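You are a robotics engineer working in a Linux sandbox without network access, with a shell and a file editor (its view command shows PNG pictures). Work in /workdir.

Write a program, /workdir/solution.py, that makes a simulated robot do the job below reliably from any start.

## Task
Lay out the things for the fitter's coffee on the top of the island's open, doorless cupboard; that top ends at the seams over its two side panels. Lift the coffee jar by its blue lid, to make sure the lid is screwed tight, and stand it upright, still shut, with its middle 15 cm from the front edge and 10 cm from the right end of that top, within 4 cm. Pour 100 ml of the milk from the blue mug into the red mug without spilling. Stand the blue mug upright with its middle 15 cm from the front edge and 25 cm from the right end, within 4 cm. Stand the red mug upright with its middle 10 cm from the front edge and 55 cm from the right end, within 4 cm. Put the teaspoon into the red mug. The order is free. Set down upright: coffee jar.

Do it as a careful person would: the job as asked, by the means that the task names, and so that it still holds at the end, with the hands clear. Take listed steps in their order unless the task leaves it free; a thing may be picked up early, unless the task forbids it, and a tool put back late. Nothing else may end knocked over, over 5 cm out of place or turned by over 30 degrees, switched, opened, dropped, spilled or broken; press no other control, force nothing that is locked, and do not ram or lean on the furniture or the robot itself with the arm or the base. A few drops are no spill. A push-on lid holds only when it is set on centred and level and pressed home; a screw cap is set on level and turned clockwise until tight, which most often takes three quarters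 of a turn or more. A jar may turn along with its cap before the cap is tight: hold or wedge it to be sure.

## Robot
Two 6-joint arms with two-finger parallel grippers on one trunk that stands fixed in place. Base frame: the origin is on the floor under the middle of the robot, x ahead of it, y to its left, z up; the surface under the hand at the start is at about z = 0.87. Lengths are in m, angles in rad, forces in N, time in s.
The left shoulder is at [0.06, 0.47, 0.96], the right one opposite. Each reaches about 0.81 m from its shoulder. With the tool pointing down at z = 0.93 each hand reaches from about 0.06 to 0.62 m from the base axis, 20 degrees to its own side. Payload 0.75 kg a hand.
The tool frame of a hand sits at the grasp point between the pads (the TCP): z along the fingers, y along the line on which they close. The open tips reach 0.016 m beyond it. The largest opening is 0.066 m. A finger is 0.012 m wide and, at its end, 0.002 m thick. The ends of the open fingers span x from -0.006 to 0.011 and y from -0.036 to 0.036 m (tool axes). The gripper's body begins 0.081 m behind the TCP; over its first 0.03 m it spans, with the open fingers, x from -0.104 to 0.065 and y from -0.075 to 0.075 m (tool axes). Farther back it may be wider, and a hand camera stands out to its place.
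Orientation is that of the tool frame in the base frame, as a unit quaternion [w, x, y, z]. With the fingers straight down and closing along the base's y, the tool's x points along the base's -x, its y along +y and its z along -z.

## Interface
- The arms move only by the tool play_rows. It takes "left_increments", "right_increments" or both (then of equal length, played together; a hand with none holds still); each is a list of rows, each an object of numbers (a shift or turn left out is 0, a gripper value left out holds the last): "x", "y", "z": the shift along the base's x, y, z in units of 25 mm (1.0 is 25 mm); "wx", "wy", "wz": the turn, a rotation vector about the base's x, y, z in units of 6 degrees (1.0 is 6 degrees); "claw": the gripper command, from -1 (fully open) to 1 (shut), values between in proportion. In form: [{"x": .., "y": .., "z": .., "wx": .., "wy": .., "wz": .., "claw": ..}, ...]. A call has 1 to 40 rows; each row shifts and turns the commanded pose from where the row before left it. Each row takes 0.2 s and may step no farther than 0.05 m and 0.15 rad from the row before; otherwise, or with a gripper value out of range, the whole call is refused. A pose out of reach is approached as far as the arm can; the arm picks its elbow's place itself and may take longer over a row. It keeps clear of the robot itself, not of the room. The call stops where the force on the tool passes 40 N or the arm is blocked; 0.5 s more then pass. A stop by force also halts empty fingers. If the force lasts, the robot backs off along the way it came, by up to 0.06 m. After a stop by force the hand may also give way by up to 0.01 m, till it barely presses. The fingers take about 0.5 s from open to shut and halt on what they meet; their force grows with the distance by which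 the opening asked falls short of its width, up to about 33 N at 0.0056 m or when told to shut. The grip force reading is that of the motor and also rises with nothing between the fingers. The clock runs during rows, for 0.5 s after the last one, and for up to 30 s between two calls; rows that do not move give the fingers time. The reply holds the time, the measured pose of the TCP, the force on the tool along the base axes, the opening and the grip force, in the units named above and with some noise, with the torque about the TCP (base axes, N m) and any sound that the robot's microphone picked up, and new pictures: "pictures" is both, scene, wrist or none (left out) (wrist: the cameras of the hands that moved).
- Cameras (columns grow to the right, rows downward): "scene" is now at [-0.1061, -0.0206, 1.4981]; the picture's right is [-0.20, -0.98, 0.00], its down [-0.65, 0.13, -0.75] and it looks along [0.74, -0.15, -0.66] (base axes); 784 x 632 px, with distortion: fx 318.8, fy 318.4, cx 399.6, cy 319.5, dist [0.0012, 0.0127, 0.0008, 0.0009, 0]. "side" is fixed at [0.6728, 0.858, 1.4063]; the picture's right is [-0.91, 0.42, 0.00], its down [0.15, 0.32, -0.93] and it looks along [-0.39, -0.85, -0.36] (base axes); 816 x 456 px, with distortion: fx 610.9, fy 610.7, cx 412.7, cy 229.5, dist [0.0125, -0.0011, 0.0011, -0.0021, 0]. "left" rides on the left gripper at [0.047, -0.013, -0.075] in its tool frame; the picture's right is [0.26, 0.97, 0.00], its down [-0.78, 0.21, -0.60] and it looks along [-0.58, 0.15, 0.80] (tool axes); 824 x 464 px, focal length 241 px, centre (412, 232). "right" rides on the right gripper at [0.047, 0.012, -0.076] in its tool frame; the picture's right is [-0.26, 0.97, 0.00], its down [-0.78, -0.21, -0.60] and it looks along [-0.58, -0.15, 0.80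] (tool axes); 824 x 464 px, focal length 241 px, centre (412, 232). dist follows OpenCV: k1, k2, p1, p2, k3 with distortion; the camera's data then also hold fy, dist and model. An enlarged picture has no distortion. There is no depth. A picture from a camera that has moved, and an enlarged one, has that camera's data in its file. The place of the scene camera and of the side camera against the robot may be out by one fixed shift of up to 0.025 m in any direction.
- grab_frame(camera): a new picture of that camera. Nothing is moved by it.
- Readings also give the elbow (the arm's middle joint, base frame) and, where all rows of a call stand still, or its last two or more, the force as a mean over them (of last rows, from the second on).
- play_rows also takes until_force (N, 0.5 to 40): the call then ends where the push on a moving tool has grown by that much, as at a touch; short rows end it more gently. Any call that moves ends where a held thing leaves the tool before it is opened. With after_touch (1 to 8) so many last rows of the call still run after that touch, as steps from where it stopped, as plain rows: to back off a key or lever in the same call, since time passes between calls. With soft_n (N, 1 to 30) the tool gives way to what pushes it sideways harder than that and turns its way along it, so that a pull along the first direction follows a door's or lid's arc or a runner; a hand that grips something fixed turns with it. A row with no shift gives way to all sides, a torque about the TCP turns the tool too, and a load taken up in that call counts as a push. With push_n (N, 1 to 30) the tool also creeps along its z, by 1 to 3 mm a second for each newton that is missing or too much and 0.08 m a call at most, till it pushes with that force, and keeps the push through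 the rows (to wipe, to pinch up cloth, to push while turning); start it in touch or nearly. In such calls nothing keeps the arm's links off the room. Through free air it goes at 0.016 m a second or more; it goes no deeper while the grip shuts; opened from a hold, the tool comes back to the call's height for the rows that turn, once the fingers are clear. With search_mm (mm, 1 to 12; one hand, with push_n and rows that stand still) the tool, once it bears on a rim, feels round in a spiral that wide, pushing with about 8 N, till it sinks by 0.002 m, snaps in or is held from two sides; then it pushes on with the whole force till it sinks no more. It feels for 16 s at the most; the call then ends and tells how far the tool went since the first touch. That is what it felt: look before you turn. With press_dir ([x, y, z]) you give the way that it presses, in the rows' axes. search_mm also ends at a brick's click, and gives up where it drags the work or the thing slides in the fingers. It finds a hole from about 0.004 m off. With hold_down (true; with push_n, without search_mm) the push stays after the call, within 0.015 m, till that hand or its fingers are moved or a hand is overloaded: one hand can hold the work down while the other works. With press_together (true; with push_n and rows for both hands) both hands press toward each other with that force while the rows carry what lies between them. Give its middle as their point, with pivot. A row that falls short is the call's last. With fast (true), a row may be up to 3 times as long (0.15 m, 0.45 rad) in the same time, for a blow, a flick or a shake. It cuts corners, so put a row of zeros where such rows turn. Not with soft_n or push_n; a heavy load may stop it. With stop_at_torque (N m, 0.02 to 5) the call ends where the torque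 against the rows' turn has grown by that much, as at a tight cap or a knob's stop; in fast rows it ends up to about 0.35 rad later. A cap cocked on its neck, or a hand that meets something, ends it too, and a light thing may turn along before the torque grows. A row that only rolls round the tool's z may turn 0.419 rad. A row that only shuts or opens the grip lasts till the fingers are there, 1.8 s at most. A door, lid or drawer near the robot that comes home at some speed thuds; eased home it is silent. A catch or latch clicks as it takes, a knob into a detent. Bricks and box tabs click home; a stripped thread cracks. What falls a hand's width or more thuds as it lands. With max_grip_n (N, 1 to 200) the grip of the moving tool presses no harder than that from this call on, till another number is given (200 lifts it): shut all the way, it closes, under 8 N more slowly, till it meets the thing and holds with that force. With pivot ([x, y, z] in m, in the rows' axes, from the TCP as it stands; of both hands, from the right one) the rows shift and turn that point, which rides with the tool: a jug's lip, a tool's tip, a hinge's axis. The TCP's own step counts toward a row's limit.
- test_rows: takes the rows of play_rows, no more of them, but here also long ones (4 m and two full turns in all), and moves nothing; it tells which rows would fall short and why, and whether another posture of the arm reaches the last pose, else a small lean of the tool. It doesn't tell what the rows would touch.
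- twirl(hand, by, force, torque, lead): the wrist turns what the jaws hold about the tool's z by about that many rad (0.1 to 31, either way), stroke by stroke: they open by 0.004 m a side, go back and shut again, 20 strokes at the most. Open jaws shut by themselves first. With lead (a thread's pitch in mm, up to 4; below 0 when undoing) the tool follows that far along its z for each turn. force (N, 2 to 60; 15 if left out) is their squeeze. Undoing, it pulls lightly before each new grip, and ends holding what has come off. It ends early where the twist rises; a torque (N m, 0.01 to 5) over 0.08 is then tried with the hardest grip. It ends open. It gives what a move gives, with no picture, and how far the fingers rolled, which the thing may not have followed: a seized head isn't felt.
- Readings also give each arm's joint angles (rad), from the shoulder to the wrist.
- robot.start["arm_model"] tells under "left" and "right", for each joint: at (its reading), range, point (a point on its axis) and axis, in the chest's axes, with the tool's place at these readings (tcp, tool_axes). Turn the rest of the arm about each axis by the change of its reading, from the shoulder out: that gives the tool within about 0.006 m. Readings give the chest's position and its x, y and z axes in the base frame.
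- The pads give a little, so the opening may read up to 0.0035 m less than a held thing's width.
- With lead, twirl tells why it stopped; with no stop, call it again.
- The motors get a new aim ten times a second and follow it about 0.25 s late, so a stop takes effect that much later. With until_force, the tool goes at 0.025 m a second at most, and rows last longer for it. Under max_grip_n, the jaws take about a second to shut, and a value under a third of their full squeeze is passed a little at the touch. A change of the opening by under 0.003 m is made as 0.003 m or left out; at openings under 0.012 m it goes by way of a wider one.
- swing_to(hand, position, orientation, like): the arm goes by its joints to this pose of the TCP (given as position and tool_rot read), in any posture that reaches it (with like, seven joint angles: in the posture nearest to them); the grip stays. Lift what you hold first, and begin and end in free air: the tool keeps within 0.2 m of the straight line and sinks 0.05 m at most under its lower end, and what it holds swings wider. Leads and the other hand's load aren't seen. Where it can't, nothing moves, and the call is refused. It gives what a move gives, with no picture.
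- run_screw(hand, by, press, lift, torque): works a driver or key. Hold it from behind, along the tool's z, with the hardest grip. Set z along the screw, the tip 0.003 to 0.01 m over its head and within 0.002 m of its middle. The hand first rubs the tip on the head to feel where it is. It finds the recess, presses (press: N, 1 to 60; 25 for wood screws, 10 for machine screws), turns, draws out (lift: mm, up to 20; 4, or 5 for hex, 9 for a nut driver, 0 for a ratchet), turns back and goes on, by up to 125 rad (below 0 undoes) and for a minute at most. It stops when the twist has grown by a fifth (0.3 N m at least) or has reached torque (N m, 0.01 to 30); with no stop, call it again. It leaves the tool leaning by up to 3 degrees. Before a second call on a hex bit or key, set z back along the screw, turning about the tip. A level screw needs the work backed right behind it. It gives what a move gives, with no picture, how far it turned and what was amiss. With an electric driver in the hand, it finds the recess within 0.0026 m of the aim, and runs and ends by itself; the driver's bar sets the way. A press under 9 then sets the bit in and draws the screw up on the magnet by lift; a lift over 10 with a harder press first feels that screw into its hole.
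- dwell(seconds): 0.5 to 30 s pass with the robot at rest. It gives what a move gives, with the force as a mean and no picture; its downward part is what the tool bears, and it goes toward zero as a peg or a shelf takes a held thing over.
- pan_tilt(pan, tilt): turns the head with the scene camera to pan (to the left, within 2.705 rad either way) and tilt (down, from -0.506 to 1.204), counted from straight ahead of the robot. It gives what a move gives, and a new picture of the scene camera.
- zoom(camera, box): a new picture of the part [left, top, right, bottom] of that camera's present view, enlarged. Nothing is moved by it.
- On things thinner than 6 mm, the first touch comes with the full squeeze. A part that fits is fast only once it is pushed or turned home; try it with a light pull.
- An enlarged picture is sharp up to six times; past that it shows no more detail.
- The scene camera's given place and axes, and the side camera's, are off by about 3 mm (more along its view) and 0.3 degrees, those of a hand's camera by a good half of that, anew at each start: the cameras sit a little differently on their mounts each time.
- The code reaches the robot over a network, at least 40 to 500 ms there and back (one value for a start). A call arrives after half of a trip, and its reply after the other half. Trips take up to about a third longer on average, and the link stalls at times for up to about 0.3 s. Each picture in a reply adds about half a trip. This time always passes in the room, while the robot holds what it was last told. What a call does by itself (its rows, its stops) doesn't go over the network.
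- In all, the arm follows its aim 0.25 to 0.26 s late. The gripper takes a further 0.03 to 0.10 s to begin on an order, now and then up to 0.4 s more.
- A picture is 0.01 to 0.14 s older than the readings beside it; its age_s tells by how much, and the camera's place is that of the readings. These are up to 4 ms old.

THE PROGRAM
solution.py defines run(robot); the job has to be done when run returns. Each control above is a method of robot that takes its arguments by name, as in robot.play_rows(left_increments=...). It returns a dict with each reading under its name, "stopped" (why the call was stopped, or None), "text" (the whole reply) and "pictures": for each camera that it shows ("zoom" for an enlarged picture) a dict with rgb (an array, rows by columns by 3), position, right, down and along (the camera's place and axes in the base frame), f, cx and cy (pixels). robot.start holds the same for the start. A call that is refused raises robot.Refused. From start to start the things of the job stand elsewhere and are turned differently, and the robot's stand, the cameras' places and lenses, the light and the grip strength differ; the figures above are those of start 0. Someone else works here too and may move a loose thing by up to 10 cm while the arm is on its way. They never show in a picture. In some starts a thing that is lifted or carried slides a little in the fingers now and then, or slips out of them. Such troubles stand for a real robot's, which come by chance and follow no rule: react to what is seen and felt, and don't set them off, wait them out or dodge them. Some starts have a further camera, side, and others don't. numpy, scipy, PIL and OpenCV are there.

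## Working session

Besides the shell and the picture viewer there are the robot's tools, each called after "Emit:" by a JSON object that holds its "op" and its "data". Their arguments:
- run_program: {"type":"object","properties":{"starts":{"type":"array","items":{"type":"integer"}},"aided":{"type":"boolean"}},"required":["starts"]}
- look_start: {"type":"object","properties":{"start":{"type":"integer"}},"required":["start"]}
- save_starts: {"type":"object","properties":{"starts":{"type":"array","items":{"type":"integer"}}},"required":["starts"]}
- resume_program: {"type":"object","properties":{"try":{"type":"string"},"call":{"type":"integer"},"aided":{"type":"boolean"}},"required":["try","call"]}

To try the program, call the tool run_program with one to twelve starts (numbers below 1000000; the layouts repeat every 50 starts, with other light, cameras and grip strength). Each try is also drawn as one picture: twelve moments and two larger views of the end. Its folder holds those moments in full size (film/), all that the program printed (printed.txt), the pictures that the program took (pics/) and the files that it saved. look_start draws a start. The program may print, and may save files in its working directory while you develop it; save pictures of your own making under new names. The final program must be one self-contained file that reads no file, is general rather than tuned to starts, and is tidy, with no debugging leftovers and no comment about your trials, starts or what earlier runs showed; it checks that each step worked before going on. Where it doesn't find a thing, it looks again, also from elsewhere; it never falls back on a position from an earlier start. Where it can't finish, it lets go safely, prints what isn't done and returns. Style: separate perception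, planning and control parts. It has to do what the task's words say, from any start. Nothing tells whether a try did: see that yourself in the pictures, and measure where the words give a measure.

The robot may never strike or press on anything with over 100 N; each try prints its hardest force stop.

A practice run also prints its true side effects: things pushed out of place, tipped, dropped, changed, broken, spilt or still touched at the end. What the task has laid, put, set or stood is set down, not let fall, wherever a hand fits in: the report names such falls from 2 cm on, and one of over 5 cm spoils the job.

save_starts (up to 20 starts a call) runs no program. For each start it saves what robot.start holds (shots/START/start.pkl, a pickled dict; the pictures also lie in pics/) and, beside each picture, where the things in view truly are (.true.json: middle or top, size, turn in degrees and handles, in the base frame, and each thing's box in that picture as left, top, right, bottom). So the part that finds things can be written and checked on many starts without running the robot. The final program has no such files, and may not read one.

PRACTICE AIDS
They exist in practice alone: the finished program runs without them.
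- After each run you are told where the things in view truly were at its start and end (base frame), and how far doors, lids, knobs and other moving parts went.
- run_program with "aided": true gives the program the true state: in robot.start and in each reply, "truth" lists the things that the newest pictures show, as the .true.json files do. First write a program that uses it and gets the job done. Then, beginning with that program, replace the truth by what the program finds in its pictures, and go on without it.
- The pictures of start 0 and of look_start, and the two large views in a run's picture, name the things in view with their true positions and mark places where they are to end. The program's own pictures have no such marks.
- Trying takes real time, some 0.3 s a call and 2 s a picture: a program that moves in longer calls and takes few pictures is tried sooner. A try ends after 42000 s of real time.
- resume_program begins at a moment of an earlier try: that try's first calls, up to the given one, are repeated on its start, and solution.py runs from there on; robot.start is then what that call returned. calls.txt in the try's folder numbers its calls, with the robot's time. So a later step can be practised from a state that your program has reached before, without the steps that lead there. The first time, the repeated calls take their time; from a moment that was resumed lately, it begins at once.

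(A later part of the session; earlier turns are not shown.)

Emit:
{"op": "run_program", "data": {"starts": [0,5,9], "aided": true}}

```text
start 0: the program ran to its end; ended at 142 s after 75 calls; force stops 0; side effects: spilled 97 ml or g; something was spilt; picture: runs/015_start0/film.png
truly, at the start (base frame, m): coffee jar middle [0.467, -0.248, 0.951], turned 162.0 degrees; island open cupboard top top [0.4, -0.125, 0.87], turned -90.0 degrees; mug middle [0.473, 0.096, 0.917], turned 5.0 degrees; mug middle [0.473, -0.031, 0.917], turned 69.0 degrees; teaspoon middle [0.305, -0.058, 0.877], turned -88.0 degrees; lid middle [0.467, -0.248, 1.023], turned 162.0 degrees; tool battery middle [0.536, 0.398, 0.908], turned -86.0 degrees; battery two release catch middle [0.542, 0.341, 0.908], turned to -0.0 degrees (shut 0.0, open 12.0); last cleat screw middle [0.57, 0.59, 0.926], slid to 0.0 (shut 0.0, open 0.018); middle cleat screw middle [0.57, 0.71, 0.926], slid to 0.0 (shut 0.0, open 0.018)
truly, at the end (base frame, m): coffee jar middle [0.467, -0.248, 0.951], turned 162.0 degrees; island open cupboard top top [0.4, -0.125, 0.87], turned -90.0 degrees; mug middle [0.374, -0.005, 0.917], turned 61.0 degrees; mug middle [0.365, 0.107, 0.917], turned 74.0 degrees; teaspoon middle [0.305, -0.058, 0.877], turned -88.0 degrees; lid middle [0.467, -0.248, 1.023], turned 162.0 degrees; tool battery middle [0.536, 0.398, 0.908], turned -86.0 degrees; battery two release catch middle [0.542, 0.341, 0.908], turned to -0.0 degrees (shut 0.0, open 12.0); long spirit level middle [0.599, -0.562, 0.898], turned 92.0 degrees
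truly, parts that move: battery two release catch turns from 0 (shut) to 12 (open) degrees: -0 at the start, -0 to -0 on the way, -0 at the end; last cleat screw slides from 0 (shut) to 18 (open) mm: 0 at the start, 0 to 0 on the way, 0 at the end; middle cleat screw slides from 0 (shut) to 18 (open) mm: 0 at the start, 0 to 0 on the way, 0 at the end; cordless drill trigger slides from 0 (shut) to 9 (open) mm: -0 at the start, -0 to -0 on the way, -0 at the end; cordless drill chuck turns from 0 (shut) to 360 (open) degrees: -0 at the start, -0 to -0 on the way, -0 at the end
The coffee things are laid out.

start 5: the program ran to its end; ended at 159 s after 92 calls; force stops 0; side effects: spilled 89 ml or g; something was spilt; picture: runs/015_start5/film.png
truly, at the start (base frame, m): coffee jar middle [0.476, -0.213, 0.951], turned -24.0 degrees; island open cupboard top top [0.4, -0.075, 0.87], turned -90.0 degrees; mug middle [0.363, 0.169, 0.917], turned 112.0 degrees; mug middle [0.353, -0.011, 0.917], turned -17.0 degrees; teaspoon middle [0.303, -0.168, 0.877], turned -49.0 degrees; lid middle [0.476, -0.213, 1.023], turned -24.0 degrees; tool battery middle [0.536, 0.448, 0.908], turned -86.0 degrees; battery two release catch middle [0.542, 0.391, 0.908], turned to -0.0 degrees (shut 0.0, open 12.0); last cleat screw middle [0.57, 0.64, 0.926], slid to 0.0 (shut 0.0, open 0.018)
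truly, at the end (base frame, m): coffee jar middle [0.476, -0.213, 0.951], turned -24.0 degrees; island open cupboard top top [0.4, -0.075, 0.87], turned -90.0 degrees; mug middle [0.49, 0.131, 0.917], turned 2.0 degrees; mug middle [0.359, 0.152, 0.917], turned 94.0 degrees; teaspoon middle [0.303, -0.168, 0.877], turned -49.0 degrees; tool battery middle [0.536, 0.448, 0.908], turned -86.0 degrees; lid middle [0.476, -0.213, 1.023], turned -24.0 degrees; battery two release catch middle [0.542, 0.391, 0.908], turned to -0.0 degrees (shut 0.0, open 12.0); long spirit level middle [0.599, -0.512, 0.898], turned 92.0 degrees
truly, parts that move: battery two release catch turns from 0 (shut) to 12 (open) degrees: -0 at the start, -0 to -0 on the way, -0 at the end; last cleat screw slides from 0 (shut) to 18 (open) mm: 0 at the start, 0 to 0 on the way, 0 at the end; cordless drill chuck turns from 0 (shut) to 360 (open) degrees: -0 at the start, -0 to -0 on the way, -0 at the end; cordless drill trigger slides from 0 (shut) to 9 (open) mm: -0 at the start, -0 to -0 on the way, -0 at the end
The coffee things are laid out.

start 9: the program ran to its end; ended at 161 s after 83 calls; force stops 0; side effects: spilled 86 ml or g; something was spilt; picture: runs/015_start9/film.png
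truly, at the start (base frame, m): coffee jar middle [0.382, -0.239, 0.951], turned -119.0 degrees; island open cupboard top top [0.35, -0.125, 0.87], turned -90.0 degrees; mug middle [0.409, 0.108, 0.917], turned -166.0 degrees; mug middle [0.37, -0.03, 0.917], turned 45.0 degrees; teaspoon middle [0.251, -0.139, 0.877], turned -99.0 degrees; lid middle [0.382, -0.239, 1.023], turned -119.0 degrees; tool battery middle [0.486, 0.398, 0.908], turned -86.0 degrees; battery two release catch middle [0.492, 0.341, 0.908], turned to -0.0 degrees (shut 0.0, open 12.0); cordless drill middle [0.602, 0.419, 0.903], turned -86.0 degrees; cordless drill trigger middle [0.614, 0.391, 0.902], slid to -0.0 (shut 0.0, open 0.009)
truly, at the end (base frame, m): coffee jar middle [0.382, -0.239, 0.951], turned -119.0 degrees; island open cupboard top top [0.35, -0.125, 0.87], turned -90.0 degrees; mug middle [0.429, 0.096, 0.917], turned 176.0 degrees; mug middle [0.31, 0.095, 0.917], turned -50.0 degrees; teaspoon middle [0.251, -0.139, 0.877], turned -99.0 degrees; lid middle [0.382, -0.239, 1.023], turned -119.0 degrees; tool battery middle [0.486, 0.398, 0.908], turned -86.0 degrees; last cleat screw middle [0.52, 0.59, 0.926], slid to 0.0 (shut 0.0, open 0.018); battery two release catch middle [0.492, 0.341, 0.908], turned to -0.0 degrees (shut 0.0, open 12.0); long spirit level middle [0.549, -0.561, 0.898], turned 92.0 degrees; middle cleat screw middle [0.52, 0.71, 0.926], slid to 0.0 (shut 0.0, open 0.018); cordless drill middle [0.602, 0.419, 0.903], turned -86.0 degrees; cordless drill trigger middle [0.614, 0.391, 0.902], slid to -0.0 (shut 0.0, open 0.009); cleat panel middle [0.56, 0.71, 0.889], turned -90.0 degrees
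truly, parts that move: battery two release catch turns from 0 (shut) to 12 (open) degrees: -0 at the start, -0 to -0 on the way, -0 at the end; cordless drill trigger slides from 0 (shut) to 9 (open) mm: -0 at the start, -0 to -0 on the way, -0 at the end; last cleat screw slides from 0 (shut) to 18 (open) mm: 0 at the start, 0 to 0 on the way, 0 at the end; middle cleat screw slides from 0 (shut) to 18 (open) mm: 0 at the start, 0 to 0 on the way, 0 at the end; cordless drill chuck turns from 0 (shut) to 360 (open) degrees: -0 at the start, -0 to -0 on the way, -0 at the end
While red: the red mug is not where it was seen.
The coffee things are laid out.
```

```bash
cd /workdir; for s in 0 5 9; do echo == $s; grep -E "level|FULL|STOP|PRINT|MOVED|PLAN" runs/015_start$s/log.txt | cut -c1-170; done
```

```text
== 0
[5 t7] PLAN right red mug Put lean 28 az 87 end [ 97.5 540.8]
[19 t32] MOVED coffee[206 203]0 blue[195 545]5 teaspoon[54 -8]90
[34 t64]  level 47.5 plain 0.81 ml 155
[34 t64]  level 47.2 plain 0.72 ml 154
[35 t64] PLAN left blue mug Pour lean 0 az 95 end 70.0
[58 t102]  FULL want 72.3 read 72.5 seen 73.5 q 0.75 d [-0.9 -3.9  8.5] [73, 0]
[74 t142]  level 22.0 plain 0.64 ml 59
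[74 t142]  level 17.5 plain 0.28 ml 42
[75 t142] PRINT The coffee things are laid out.
== 5
[5 t7] PLAN left blue mug Put lean 0 az 110 end [208. 570.]
[27 t44] PLAN left red mug Put lean 0 az 125 end [100.  540.5]
[54 t92]  level 42.2 plain 0.73 ml 135
[54 t92]  level 41.7 plain 0.73 ml 133
[55 t92] PLAN left blue mug Pour lean 0 az 125 end 70.0
[75 t124]  FULL want 77.1 read 77.6 seen 77.1 q 0.71 d [ 2.1  1.3 -1.8] [76, 0]
[91 t159]  level 35.2 plain 0.11 ml 108
[91 t159]  level 17.2 plain 0.98 ml 41
[92 t159] PRINT The coffee things are laid out.
== 9
[5 t7] PLAN left red mug Put lean 20 az 115 end [ 81.3 556.9]
[12 t22] PRINT While red: the red mug is not where it was seen.
[17 t34] PLAN left red mug Put lean 10 az 125 end [ 81.3 556.9]
[44 t86]  level 49.2 plain 0.80 ml 162
[44 t86]  level 49.5 plain 0.37 ml 163
[45 t86] PLAN left blue mug Pour lean 0 az -70 end 70.0
[66 t122]  FULL want 70.7 read 71.0 seen 70.6 q 0.74 d [ 0.7  0.3 -1.1] [70, 0]
[82 t161]  level 32.2 plain 0.31 ml 97
[82 t161]  level 23.5 plain 0.59 ml 64
[83 t161] PRINT The coffee things are laid out.
```

```bash
cd /workdir; ls; ls runs | tail -20; wc -l dev/src/*.py; cat mk.sh
```

```text
__pycache__
dev
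m0.png
m1.png
mk.sh
pics
runs
shots
solution.py
start0
tab.py
v.png
v2.png
006_start2
007_start4
008_start4
009_start4
010_start0
010_start1
010_start10
010_start3
010_start5
010_start6
010_start7
010_start9
011_start1
012_start1
013_start1
014_start1
014_start2
015_start0
015_start5
015_start9
  222 dev/src/a_head.py
  439 dev/src/b_see.py
  551 dev/src/c_plan.py
  160 dev/src/d_arm.py
  475 dev/src/e_job.py
   95 dev/src/z_debug.py
    1 dev/src/z_rec.py
   10 dev/src/z_spill.py
 1953 total
#!/bin/bash
cd /workdir/dev/src; cat a_head.py b_see.py c_plan.py d_arm.py e_job.py "$@" > /workdir/solution.py; python3 -m py_compile /workdir/solution.py; wc -l /workdir/solution.py
```

```bash
cd /workdir; cat dev/src/a_head.py dev/src/e_job.py
```

```text
"""Lay out the fitter's coffee: jar, two mugs, 100 ml of milk and a teaspoon.

The program looks at the top, plans the next open step, carries it out and looks again,
until a last look shows everything in its place.

Lengths are in m, angles in rad, volumes in ml. A pose is a 4 x 4 matrix in the base frame.
A thing's pose has its origin in the middle of its foot, z up its axis and x toward a mug's
handle or the spoon's bowl.
"""
import functools
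import itertools
from dataclasses import dataclass, field, replace

import cv2
import numpy as np
from scipy import ndimage, optimize, spatial
from scipy.spatial.transform import Rotation

# ======================================================================================
# Geometry
# ======================================================================================

X, Y, Z = np.eye(3)
deg = np.radians


def unit(v):
    v = np.asarray(v, float)
    return v / np.linalg.norm(v, axis=-1, keepdims=True)


def norm(v):
    return np.linalg.norm(v, axis=-1)


def wrap(angle):
    return (angle + np.pi) % (2 * np.pi) - np.pi


def xyz(x, y, z):
    return np.stack(np.broadcast_arrays(x, y, z), -1).astype(float)


def spin(vector):
    """Rotation matrices of rotation vectors."""
    vector = np.asarray(vector, float)
    return Rotation.from_rotvec(vector.reshape(-1, 3)).as_matrix().reshape(vector.shape + (3,))


def about(axis, angle):
    return spin(np.multiply.outer(angle, axis))


def pose(position=(0, 0, 0), axes=np.eye(3)):
    position, axes = np.asarray(position, float), np.asarray(axes, float)
    matrix = np.zeros(np.broadcast_shapes(position.shape[:-1], axes.shape[:-2]) + (4, 4))
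    matrix[..., :3, :3], matrix[..., :3, 3], matrix[..., 3, 3] = axes, position, 1
    return matrix


def place(p):
    return p[..., :3, 3]


def axes_of(p):
    return p[..., :3, :3]


def heading(p):
    return np.arctan2(p[..., 1, 0], p[..., 0, 0])


def tilt_of(p):
    return np.arccos(np.clip(p[..., 2, 2], -1, 1))


def shifted(p, by):
    return pose(place(p) + by, axes_of(p))


def turned(p, rotation, centre):
    return pose(centre + (rotation @ (place(p) - centre)[..., None])[..., 0], rotation @ axes_of(p))


def carried(p, points):
    """Points given in the frame of p, in the frame that p is given in."""
    return np.asarray(points, float) @ np.swapaxes(axes_of(p), -1, -2) + (
        place(p) if p.ndim == 2 else place(p)[..., None, :])


def turn_between(a, b):
    return Rotation.from_matrix(axes_of(b) @ np.swapaxes(axes_of(a), -1, -2)).as_rotvec()


def swing(a, b):
    """The shortest rotation that takes direction a to direction b."""
    normal = np.cross(a, b)
    return spin(normal / (norm(normal) + 1e-12) * np.arctan2(norm(normal), np.dot(a, b)))


def line(a, b, step=0.02, turn=0.1):
    """Evenly spaced poses from a (left out) to b."""
    shift, rotation = place(b) - place(a), turn_between(a, b)
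    count = max(1, int(np.ceil(max(norm(shift) / step, norm(rotation) / turn))))
    share = np.arange(1, count + 1)[:, None] / count
    return pose(place(a) + share * shift, spin(share * rotation) @ axes_of(a))


def circle(radius, height, angles=np.linspace(0, 2 * np.pi, 96, endpoint=False)):
    return xyz(radius * np.cos(angles), radius * np.sin(angles), height)


def grid(xs, ys, z=0.0):
    return xyz(np.asarray(xs)[:, None], np.asarray(ys)[None, :], z)


# ======================================================================================
# The job and its things
# ======================================================================================

TABLE = 0.87
TOP_DEPTH, TOP_WIDTH, PANEL = 0.28, 0.65, 0.018
JAR, BLUE, RED, SPOON = "coffee jar", "blue mug", "red mug", "teaspoon"
STANDING = "teaspoon in the red mug"  # its pose is that of the mug, with x toward the spoon's handle
MUGS = (BLUE, RED)
GOALS = {JAR: (0.15, 0.10), BLUE: (0.15, 0.25), RED: (0.10, 0.55)}  # from front edge, right end
MILK = 100.0

MUG_HEIGHT, MUG_RADIUS, MUG_WALL = 0.0955, 0.0398, 0.0038
MUG_FLOOR = 0.006
LID_FOOT, LID_TOP = 0.140, 0.166
HANDLE = np.array([[0.048, 0, 0.078], [0.057, 0, 0.078], [0.066, 0, 0.071], [0.071, 0, 0.058],
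                   [0.067, 0, 0.043], [0.058, 0, 0.033], [0.048, 0, 0.028]])
# Along the spoon: distance from its middle, half width, height.
SPOON_LINES = np.array([[-0.070, 0.0020, 0.003], [-0.066, 0.0044, 0.003], [-0.045, 0.0044, 0.007],
                        [-0.015, 0.0031, 0.012], [0.005, 0.0021, 0.012], [0.021, 0.0021, 0.009],
                        [0.027, 0.0085, 0.008], [0.035, 0.0130, 0.008], [0.045, 0.0145, 0.008],
                        [0.055, 0.0128, 0.008], [0.064, 0.0085, 0.008], [0.070, 0.0025, 0.008]])


def rounded(radius, height, size, start, end):
    return [(radius + size * np.cos(a), height + size * np.sin(a))
            for a in deg(np.linspace(start, end, 4))]


@dataclass(frozen=True)
class Kind:
    """What is known of a thing before it is seen."""
    mass: float
    posts: list             # upright cylinders that contain it: x, radius, height
    colour: str = None      # of the round part by which it is found
    profile: list = None    # of that part: radius, height
    lip: tuple = None       # the ring where the colour ends at a mug's mouth


MUG_PROFILE = (rounded(0.0326, 0.0052, 0.0052, -90, 0)
               + rounded(MUG_RADIUS - 0.002, MUG_HEIGHT - 0.002, 0.002, 0, 90))
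MUG_POSTS = [(0, 0.040, MUG_HEIGHT), (0.048, 0.012, 0.086), (0.066, 0.012, 0.084)]
KINDS = {
    JAR: Kind(0.45, [(0, 0.040, 0.135), (0, 0.033, LID_TOP)], "blue",
              [(0.0327, LID_FOOT)] + rounded(0.0297, LID_TOP - 0.0024, 0.0024, 0, 90)),
    BLUE: Kind(0.42, MUG_POSTS, "blue", MUG_PROFILE, (0.0382, 0.0951)),
    RED: Kind(0.32, MUG_POSTS, "red", MUG_PROFILE, (0.0362, 0.0945)),
    SPOON: Kind(0.03, [(x, 0.007, 0.012) for x in (-0.063, -0.042, -0.021, 0, 0.02)]
                + [(0.037, 0.015, 0.012), (0.055, 0.015, 0.012)]),
    STANDING: Kind(0.03, [(0.032, 0.015, 0.125), (0.048, 0.015, 0.138)]),
}


def middle_of(name):
    """A thing's middle in its own frame; a mug's is drawn a little toward its handle."""
    return 0.0095 * X * (name in MUGS)


def bore(height):
    """A mug's inner radius at that height."""
    return MUG_RADIUS - MUG_WALL - 0.021 * (MUG_HEIGHT - height)


def mug_holds(level, tilt=0.0):
    """The milk in a tilted mug whose surface meets the low side of the wall at that height."""
    heights = np.linspace(MUG_FLOOR, level, 200)
    radius = bore(heights)
    dry = np.clip((bore(level) - (level - heights) / max(np.tan(tilt), 1e-6)) / radius, -1, 1)
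    areas = radius ** 2 * (np.arccos(dry) - dry * np.sqrt(1 - dry ** 2))
    return 1e6 * areas.mean() * max(level - MUG_FLOOR, 0)


def brim_tilt(volume):
    """The tilt at which that much milk just reaches the lip."""
    tilts = deg(np.arange(90, 0, -1.0))
    return np.interp(volume, [mug_holds(MUG_HEIGHT, t) for t in tilts], tilts)


@dataclass
class World:
    """The top (origin at its front right corner, x to the back, y to the left) and the things."""
    top: np.ndarray
    things: dict = field(default_factory=dict)

    def goal(self, name):
        return carried(self.top, GOALS[name] + (0,))

    def miss(self, name):
        return norm((carried(self.things[name], middle_of(name)) - self.goal(name))[:2])

    def on_top(self, points):
        return carried(np.linalg.inv(self.top), points)

    def without(self, *names):
        names += (STANDING,) * (RED in names)
        return World(self.top, {n: p for n, p in self.things.items() if n not in names})


class Trouble(Exception):
    """A step did not work out; it may be tried again after a new look."""


class Slip(Trouble):
    """The held thing slid in the fingers or out of them."""


# ======================================================================================
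# The job
# ======================================================================================

HEAD_POSES = [(-0.1, 0.88), (-0.35, 0.8), (0.15, 0.95)]
GOOD_FIT = {JAR: 0.55, BLUE: 0.42, RED: 0.38, SPOON: 0.25}
PLACE_TOLERANCE, MILK_TOLERANCE = 0.024, 8.0
TILT_ALLOWANCE = deg(1.0)  # milk stands a little higher than the lip before it runs


def around(name, p, margin):
    """Points that span a thing and some room round it."""
    return np.vstack([carried(p, circle(radius + margin, h)[::12] + x * X)
                      for x, radius, height in KINDS[name].posts for h in (-0.3 * margin, height + 0.3 * margin)])


def headed(name, p):
    """A frame in the middle of a thing's upper face that leaves out the turn about its axis."""
    return pose(carried(p, head_of(name)), swing(Z, p[:3, 2]))


def on_table(p):
    return pose(place(p) * (1, 1, 0) + TABLE * Z, about(Z, heading(p)))


class Job:
    def __init__(self, robot):
        self.head = Head(robot)
        self.arms = {side: Arm(robot, side) for side in ("left", "right")}
        self.limbs = [arm.limb for arm in self.arms.values()]
        self.world, self.handles, self.jar_lifted = None, {}, False
        self.spoon_taken, self.spoon_in_red = False, None  # the latter in the red mug's frame
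        self.all_milk, self.in_blue, self.in_red, self.gauged = None, None, 0.0, False

    def note(self, name, p):
        self.world.things[name] = p
        if name == RED and self.spoon_in_red is not None:
            self.world.things[STANDING] = p @ self.spoon_in_red

    # ---- Looking from the head -------------------------------------------------------

    def overview(self):
        view = self.head.look(carried(self.world.top, np.vstack(
            [grid((-0.05, TOP_DEPTH + 0.02), (-0.04, TOP_WIDTH + 0.04), z).reshape(-1, 3) for z in (0, 0.12)])))
        for arm in self.arms.values():
            hide_balls(view, replace(arm.hand, holding=False).sweeps(arm.tool[None]))
            if arm.hand.holding:
                view.hide(around(arm.hand.name, arm.load, 0.01))
        return view

    def find_the_top(self):
        """Find the top, and the scene camera's true height from the things that stand on it."""
        feet = grid(np.arange(0.15, 0.68, 0.007), np.arange(-0.55, 0.42, 0.007), TABLE).reshape(-1, 3)
        for pan, tilt in HEAD_POSES:
            self.head.aim(pan, tilt)
            view = self.head.look(grid((0.17, 0.66), (-0.58, 0.42), TABLE))
            fits = {n: best_fit(view, KINDS[n], search_round(view, KINDS[n], feet), 0.002, 0.03) for n in GOALS}
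            errors = [place(p)[2] - TABLE for n, (p, fit) in fits.items() if fit > GOOD_FIT[n]]
            error = np.median(errors) if errors else 0.0
            self.head.too_high += error
            view.camera = shifted(view.camera, -error * Z)
            top = find_top(view)
            if top is not None:
                self.world = World(top)
                return
        raise Trouble("the cupboard's top was not found")

    def spot(self, view, name, exact=True):
        """Where this picture shows the thing standing or lying on the top, or None."""
        world, old = self.world, self.world.things.get(name)
        if name == SPOON:
            p, fit = find_spoon(view, world)
            hidden = [view.shows(view.project(carried(q, SPOON_LINES * (1, 0, 1)))).mean() < 0.9
                      for q in (p, p if old is None else old)]
            fit = 0 if hidden[0] else fit - 0.15 * hidden[1]
        else:
            feet = carried(world.top, grid(np.arange(0, TOP_DEPTH + 0.02, 0.006),
                                           np.arange(-0.05, TOP_WIDTH + 0.06, 0.006)).reshape(-1, 3))
            p, fit = best_fit(view, KINDS[name], search_round(view, KINDS[name], feet),
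                              *((0.002, 0.001) if exact else (0.05, 0.02)))
        if fit < GOOD_FIT[name]:
            return None
        p = on_table(p)
        if name in MUGS:
            votes = handle_votes(view, name, p)
            if old is not None and norm(place(old) - place(p)) < 0.02:
                votes += 2 * np.cos(deg(np.arange(0, 360, 5.0)) - heading(old))
            self.handles[name], p = votes, with_handle(p, votes)
        return p

    def loose_things(self):
        taken = [arm.hand.name for arm in self.arms.values() if arm.hand.holding]
        taken += [SPOON] * (self.spoon_in_red is not None)
        return [name for name in (JAR, BLUE, RED, SPOON) if name not in taken]

    def views(self):
        """The usual view; then, for what that doesn't show, with the head turned and from the hands."""
        yield self.overview(), True
        for pan, tilt in HEAD_POSES[1:] + HEAD_POSES[:1]:
            self.head.aim(pan, tilt)
            yield self.overview(), True
        for arm, across in ((self.arms["left"], 0.50), (self.arms["right"], 0.18)):
            middle = carried(self.world.top, (TOP_DEPTH / 2, across, 0))
            self.travel(arm, arm.limb.overlooking(middle, 0, 0.27))
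            view = arm.look(middle + grid((-0.15, 0.15), (-0.22, 0.22)))
            self.rest(arm)
            yield view, False

    def survey(self):
        """With the arms at rest, find everything anew."""
        missing = self.loose_things()
        for view, exact in self.views():
            for name in list(missing):
                p = self.spot(view, name, exact)
                if p is not None:
                    self.note(name, p)
                    missing.remove(name)
            if not missing:
                break
        self.world = self.world.without(*missing)

    def glance(self):
        """While an arm is at work, note what can be seen, and tell whether anything has been moved."""
        view, moved = self.overview(), False
        for name in self.loose_things():
            p, old = self.spot(view, name), self.world.things.get(name)
            if p is not None and old is not None and norm(place(p) - place(old)) > 0.012:
                self.note(name, p)
                moved = True
        return moved

    def locate_load(self, arm, view=None):
        """See where the held thing truly is, and so the hand; tell whether it could be seen."""
        name, expected = arm.hand.name, arm.load
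        if name == SPOON:
            return False
        view = view or self.head.look(around(name, expected, 0.04))
        seen, fit = fit_round(view, KINDS[name], expected, 0.06, 0.01)
        if fit < GOOD_FIT[name] + 0.05 or norm(place(seen) - place(expected)) > 0.03:
            return False
        arm.correct(expected, seen)
        return True

    # ---- Looking from the hand -------------------------------------------------------

    def sight(self, arm, name, within):
        """Find a thing with the hand's camera, and learn from it where the hand truly is."""
        known, kind = self.world.things[name], KINDS[name]
        view = arm.look(around(name, known, within + 0.005))
        if name == SPOON:
            seen, fit = find_spoon(view, self.world, known, within)
        else:
            seen, fit = best_fit(view, kind, search_near(view, kind, known, within), 0.06, 0.02)
< truncated lines 376-377 >
...FIT[name] * (0.6 if arm.hand.holding else 1) or tilt_of(seen) > deg(12):
            raise Trouble(f"the {name} is not where it was seen")
        if name == SPOON:
            self.note(name, pose(place(known), axes_of(seen)))
        elif name in MUGS and not arm.hand.holding:
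            self.note(name, with_handle(known, self.handles[name] + handle_votes(view, name, seen)))
        arm.correct(headed(name, seen), headed(name, known))
        for limb in self.limbs:
            if not limb.sighted:
                limb.offset = arm.limb.offset
        return view, seen

    def check_hold(self, arm):
        """Make sure that the thing is still in the fingers, and see how it sits there now."""
        name = arm.hand.name
        if not arm.grips():
            raise Slip(f"the {name} is not in the fingers")
        if name != SPOON:
            view = arm.look(around(name, arm.load, 0.01))
            seen, fit = fit_round(view, KINDS[name], arm.load, 0.1, 0.02)
            if fit < 0.8 * GOOD_FIT[name]:
                raise Slip(f"the {name} doesn't sit in the fingers as it should")
            arm.hand = replace(arm.hand, grip=np.linalg.inv(seen) @ arm.tool)

    def look_into(self, name):
        """Close views into a standing mug, from the head and from the nearer hand, each with the mug's pose."""
        known = self.world.things[name]
        view = self.head.look(around(name, known, 0.02))
        from_head = view, fit_round(view, KINDS[name], known, 0.003, 0.003)[0]
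        arm = min(self.arms.values(), key=lambda a: a.limb.distance(place(known)))
        self.travel(arm, arm.limb.overlooking(place(known), 0.07, 0.21))
        from_hand = self.sight(arm, name, 0.035)
        self.rest(arm)
        return from_head, from_hand

    # ---- Handling --------------------------------------------------------------------

    def travel(self, arm, target, opening=None):
        path = self.world and plan_travel(arm.hand, arm.tool, target, self.world, TIGHT)
        if path is None:
            path = list(travel_paths(arm.limb, arm.tool, target))[0 if place(arm.tool)[2] > TABLE + 0.22 else 3]
        arm.follow(path[1:], opening)

    def rest(self, arm):
        arm.hand = Hand(arm.limb)
        if norm(place(arm.read) - place(arm.limb.rest)) > 0.02:
            self.travel(arm, arm.limb.as_true(arm.limb.rest), 0.066)

    def reach_for(self, arm, plan):
        """Hover over the thing and make sure that the plan still holds."""
        name = plan.hand.name
        arm.follow(plan.approach[1:])
        if self.glance():
            raise Trouble("something was moved")
        self.sight(arm, name, 0.035)
        tool = self.world.things[name] @ plan.hand.grip
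        if not np.isfinite(stop_cost(plan.hand, tool[None], self.world, TIGHT)[0]):
            raise Trouble(f"the {name} has to be taken in another way")

    def straddle_lid(self, arm, tool):
        """The lid is nearly as wide as the jaws open: they go down beside it and advance by sight."""
        back = unit(tool[:3, 0] * (1, 1, 0))
        arm.move(shifted(backed_off(JAR, tool), 0.024 * back), within=0.002)
        for short in (0.024, 0.014, 0.007, 0, 0, 0):
            self.sight(arm, JAR, 0.012)
            if short == 0 and norm(place(arm.tool) - place(tool)) < 0.003:
                break
            arm.move(shifted(tool, short * back), 0.005, within=0.001)

    def lower_fingers(self, arm, name, grip):
        """Bring the fingers down over a mug's wall, or to the top on both sides of the spoon."""
        arm.move(backed_off(name, self.world.things[name] @ grip), within=0.002, opening=OPENING[name])
        self.sight(arm, name, 0.012)
        tool = self.world.things[name] @ grip
        if name == SPOON:
            arm.move(shifted(tool, 0.024 * Z), 0.006, within=0.002)
            arm.move(shifted(tool, 0.012 * Z), 0.004)
            arm.touch_down(place(arm.tool)[2] - place(tool)[2])
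        else:
            arm.move(tool, 0.007, within=0.002)

    def grasp(self, arm, hand):
        name = hand.name
        arm.hand = replace(hand, holding=False)
        if name == JAR:
            self.straddle_lid(arm, self.world.things[name] @ hand.grip)
        else:
            self.lower_fingers(arm, name, hand.grip)
        arm.set_fingers(0)
        if not arm.grips():
            raise Trouble(f"the fingers missed the {name}")
        arm.hand, self.world = hand, self.world.without(name)
        self.spoon_taken |= name == SPOON
        arm.move(shifted(arm.tool, LIFT * Z), 0.005)
        self.check_hold(arm)

    def carry(self, arm, errand_in):
        """Take the held thing to where the errand is done, and give the plan that was followed."""
        for _ in range(4):
            plan = plan_errand([(0, arm.hand, arm.tool)], errand_in(self.world), self.world, TIGHT)
            if plan is None:
                break
            arm.follow(plan.carry[1:])
            self.check_hold(arm)
            if not self.glance():
                return plan
        raise Trouble(f"there is no clear way for the {arm.hand.name}")

    def set_down(self, arm, end):
        self.locate_load(arm)
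        end = pose(place(end), about(Z, heading(arm.load)))
        arm.move(shifted(end, 0.009 * Z) @ arm.hand.grip, 0.006)
        arm.touch_down(place(arm.load)[2] - TABLE)
        self.note(arm.hand.name, end)
        self.let_go(arm)

    def let_go(self, arm):
        name = arm.hand.name
        arm.hand = replace(arm.hand, holding=False)
        arm.relax()
        arm.set_fingers(OPENING[name])
        arm.move(backed_off(name, arm.tool, 0.045), 0.007)
        self.rest(arm)

    def lift_jar(self, arm):
        """Raise the jar well clear of the top, hanging by its lid."""
        low = arm.tool
        arm.move(shifted(low, 0.06 * Z))
        self.check_hold(arm)
        self.jar_lifted = True
        arm.move(low)

    # ---- Milk and spoon --------------------------------------------------------------

    def milk_in(self, name):
        """The milk in a standing mug, or None where its line isn't plain."""
        from_head, from_hand = self.look_into(name)
        found = (milk_level_from_afar(*from_head), milk_level_from_above(*from_hand))
        levels = [level for level, plainness in found if plainness > 0.35]
        if not levels:
            return None
        return mug_holds(np.mean(levels) if np.ptp(levels) < 0.003 else levels[-1])

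    def gauge(self):
        """Measure the milk. What was poured shows in the tilt reached and in the levels of both mugs."""
        blue = self.milk_in(BLUE)
        if self.in_blue is None:
            self.all_milk, self.in_blue = blue, blue or 1.7 * MILK
        else:
            gone = self.all_milk and blue and self.all_milk - blue
            estimates = [amount for amount in (self.milk_in(RED), gone) if amount is not None]
            self.in_red = np.median(estimates + [self.in_red] * bool(self.all_milk or not estimates))
        self.gauged = True

    def line_up(self, arm, errand, direction):
        """Bring the blue mug's lip over the red one, with both in one picture."""
        for _ in range(4):
            known = self.world.things[RED]
            view = self.head.look(np.vstack([around(RED, known, 0.03), around(BLUE, arm.load, 0.03)]))
            red, fit = fit_round(view, KINDS[RED], known, 0.003, 0.002)
            if fit < GOOD_FIT[RED] or norm(place(red) - place(known)) > 0.012:
                raise Trouble("the red mug is not where it was seen")
            self.note(RED, pose(place(red), axes_of(known)))
            if not self.locate_load(arm, view):
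                raise Trouble("the blue mug can't be seen over the red one")
            target = pour_poses(arm.hand, self.world.things[RED], direction, errand.ready_tilt)
            if norm(place(target) - place(arm.tool)) < 0.004 and norm(turn_between(arm.tool, target)) < deg(2):
                return
            arm.move(target, 0.006, within=0.002)
        raise Trouble("the blue mug didn't come to rest over the red one")

    def pour(self, arm, errand, direction):
        """Tip the mug till it can hold only what is to stay in it."""
        self.line_up(arm, errand, direction)
        amount = min(MILK - self.in_red, self.in_blue - 3)
        last = min(brim_tilt(self.in_blue - amount) + TILT_ALLOWANCE, deg(88))
        count = int((last - errand.ready_tilt) / deg(2)) + 1
        down = np.r_[np.linspace(errand.ready_tilt, last, count + 1)[1:], [last] * 6]
        up = np.r_[np.arange(last - deg(5), deg(35), -deg(5)), [deg(35)] * 4]
        self.in_blue, self.in_red, self.gauged = self.in_blue - amount, self.in_red + amount, False
        try:
            arm.follow(pour_poses(arm.hand, self.world.things[RED], direction, down))
        finally:
            arm.follow(pour_poses(arm.hand, self.world.things[RED], direction, up[up < tilt_of(arm.load)]))

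    def after_pouring(self, world):
        """The blue mug goes where the right arm can take it, and out of the spoon's way."""
        dip = SPOON in world.things and plan_take(self.limbs, SPOON, Dip(), world)
        return put_anywhere(BLUE, world, place(world.things[RED]), self.arms["right"].limb,
                            keep_clear=room_needed(dip, world) if dip else None)

    def dip(self, arm, end):
        for within in (0.035, 0.012):
            self.sight(arm, RED, within)
            arm.move(Dip.finish(arm.hand, end, self.world)[0], within=0.002)
        arm.follow(Dip.finish(arm.hand, end, self.world)[1:])
        self.check_hold(arm)
        self.let_go(arm)
        if not self.sees_spoon_in_red():
            raise Trouble("the spoon can't be seen in the red mug")

    def sees_spoon_in_red(self):
        votes = np.mean([standing_spoon_votes(*look) for look in self.look_into(RED)], 0)
        if votes.max() > 0.5:
            red = self.world.things[RED]
            self.spoon_in_red = np.linalg.inv(red) @ with_handle(red, votes)
            self.world = self.world.without(SPOON)
            self.note(RED, red)
        return votes.max() > 0.5

    # ---- The order of work -----------------------------------------------------------

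    def attempt(self, name, errand_in, fixed=()):
        """Do an errand with a thing, or a move that clears the way for it."""
        if any(needed not in self.world.things for needed in (name, *fixed)):
            raise Trouble("a thing can't be found")
        plan = plan_step(self.limbs, name, errand_in, self.world, fixed)
        if plan is None:
            raise Trouble(f"no way was found to handle the {name}")
        try:
            self.carry_out(plan)
        except Trouble as trouble:
            if not isinstance(trouble, Slip):
                plan.hand.limb.failures.append((plan.hand.name, plan.hand.grip))
            raise

    def carry_out(self, plan):
        arm, name, errand = self.arms[plan.hand.limb.side], plan.hand.name, plan.errand
        self.reach_for(arm, plan)
        self.grasp(arm, plan.hand)
        if isinstance(errand, Pour) and place(arm.hand.grip)[2] > place(plan.hand.grip)[2] + 0.008:
            raise Slip("the blue mug has slid too far down in the fingers to be poured from")
        end = self.carry(arm, lambda world: errand).end
        if isinstance(errand, Pour):
            self.pour(arm, errand, end)
            self.set_down(arm, self.carry(arm, self.after_pouring).end)
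        elif isinstance(errand, Dip):
            self.dip(arm, end)
        else:
            if name == JAR and not self.jar_lifted and norm(place(end) - self.world.goal(JAR)) < PLACE_TOLERANCE:
                self.lift_jar(arm)
            self.set_down(arm, end)

    def recover(self, arm):
        """After trouble: set down what is still held, and bring the arm to rest."""
        name = arm.hand.name
        if arm.hand.holding and arm.grips():
            self.glance()
            errand = put_anywhere(name, self.world, place(arm.load), arm.limb)
            plan = plan_errand([(0, arm.hand, arm.tool)], errand, self.world, TIGHT)
            if plan:
                arm.follow(plan.carry[1:])
            self.set_down(arm, plan.end if plan else on_table(arm.load))
        elif name:
            self.let_go(arm)
        else:
            self.rest(arm)

    def make_safe(self):
        for arm in self.arms.values():
            for _ in range(3):
                try:
                    self.recover(arm)
                    break
                except Trouble as trouble:
                    print(f"While freeing the {arm.side} arm: {trouble}.")

    def stands(self, name):
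        return name in self.world.things and self.world.miss(name) < PLACE_TOLERANCE

    def stand(self, name):
        self.attempt(name, functools.partial(put_at_goal, name))

    def pour_milk(self):
        if any(name not in self.world.things for name in MUGS) or self.spoon_in_red is not None:
            raise Trouble("the mugs are not ready")
        if not self.gauged:
            self.gauge()
        else:
            self.attempt(BLUE, lambda world: Pour(max(brim_tilt(self.in_blue) - deg(14), deg(30))), (RED,))

    def put_spoon_in(self):
        if not (self.spoon_taken and RED in self.world.things and self.sees_spoon_in_red()):
            self.attempt(SPOON, lambda world: Dip(), (RED,))

    def steps(self):
        """Each step's words, whether it is done, and how to work on it."""
        return [("lifting the jar and standing it in its place",
                 lambda: self.jar_lifted and self.stands(JAR), lambda: self.stand(JAR)),
                ("standing the red mug in its place", lambda: self.stands(RED), lambda: self.stand(RED)),
                ("pouring the milk", lambda: self.gauged and self.in_red > MILK - MILK_TOLERANCE, self.pour_milk),
                ("putting the spoon into the red mug", lambda: self.spoon_in_red is not None, self.put_spoon_in),
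                ("standing the blue mug in its place", lambda: self.stands(BLUE), lambda: self.stand(BLUE))]

    def work(self):
        self.make_safe()
        self.find_the_top()
        self.survey()
        for _, (words, done, work_on) in itertools.product(range(3), self.steps()):
            troubles = 0
            for _ in range(14):
                if done() or troubles == 4:
                    break
                try:
                    work_on()
                except Trouble as trouble:
                    print(f"While {words}: {trouble}.")
                    troubles += not isinstance(trouble, Slip)
                    self.make_safe()
                self.survey()


def run(robot):
    job = Job(robot)
    try:
        job.work()
    except Trouble as trouble:
        print(f"Giving up: {trouble}.")
        job.make_safe()
    undone = [words for words, done, _ in job.steps() if job.world is None or not done()]
    print("Not done: " + "; ".join(undone) + "." if undone else "The coffee things are laid out.")
```

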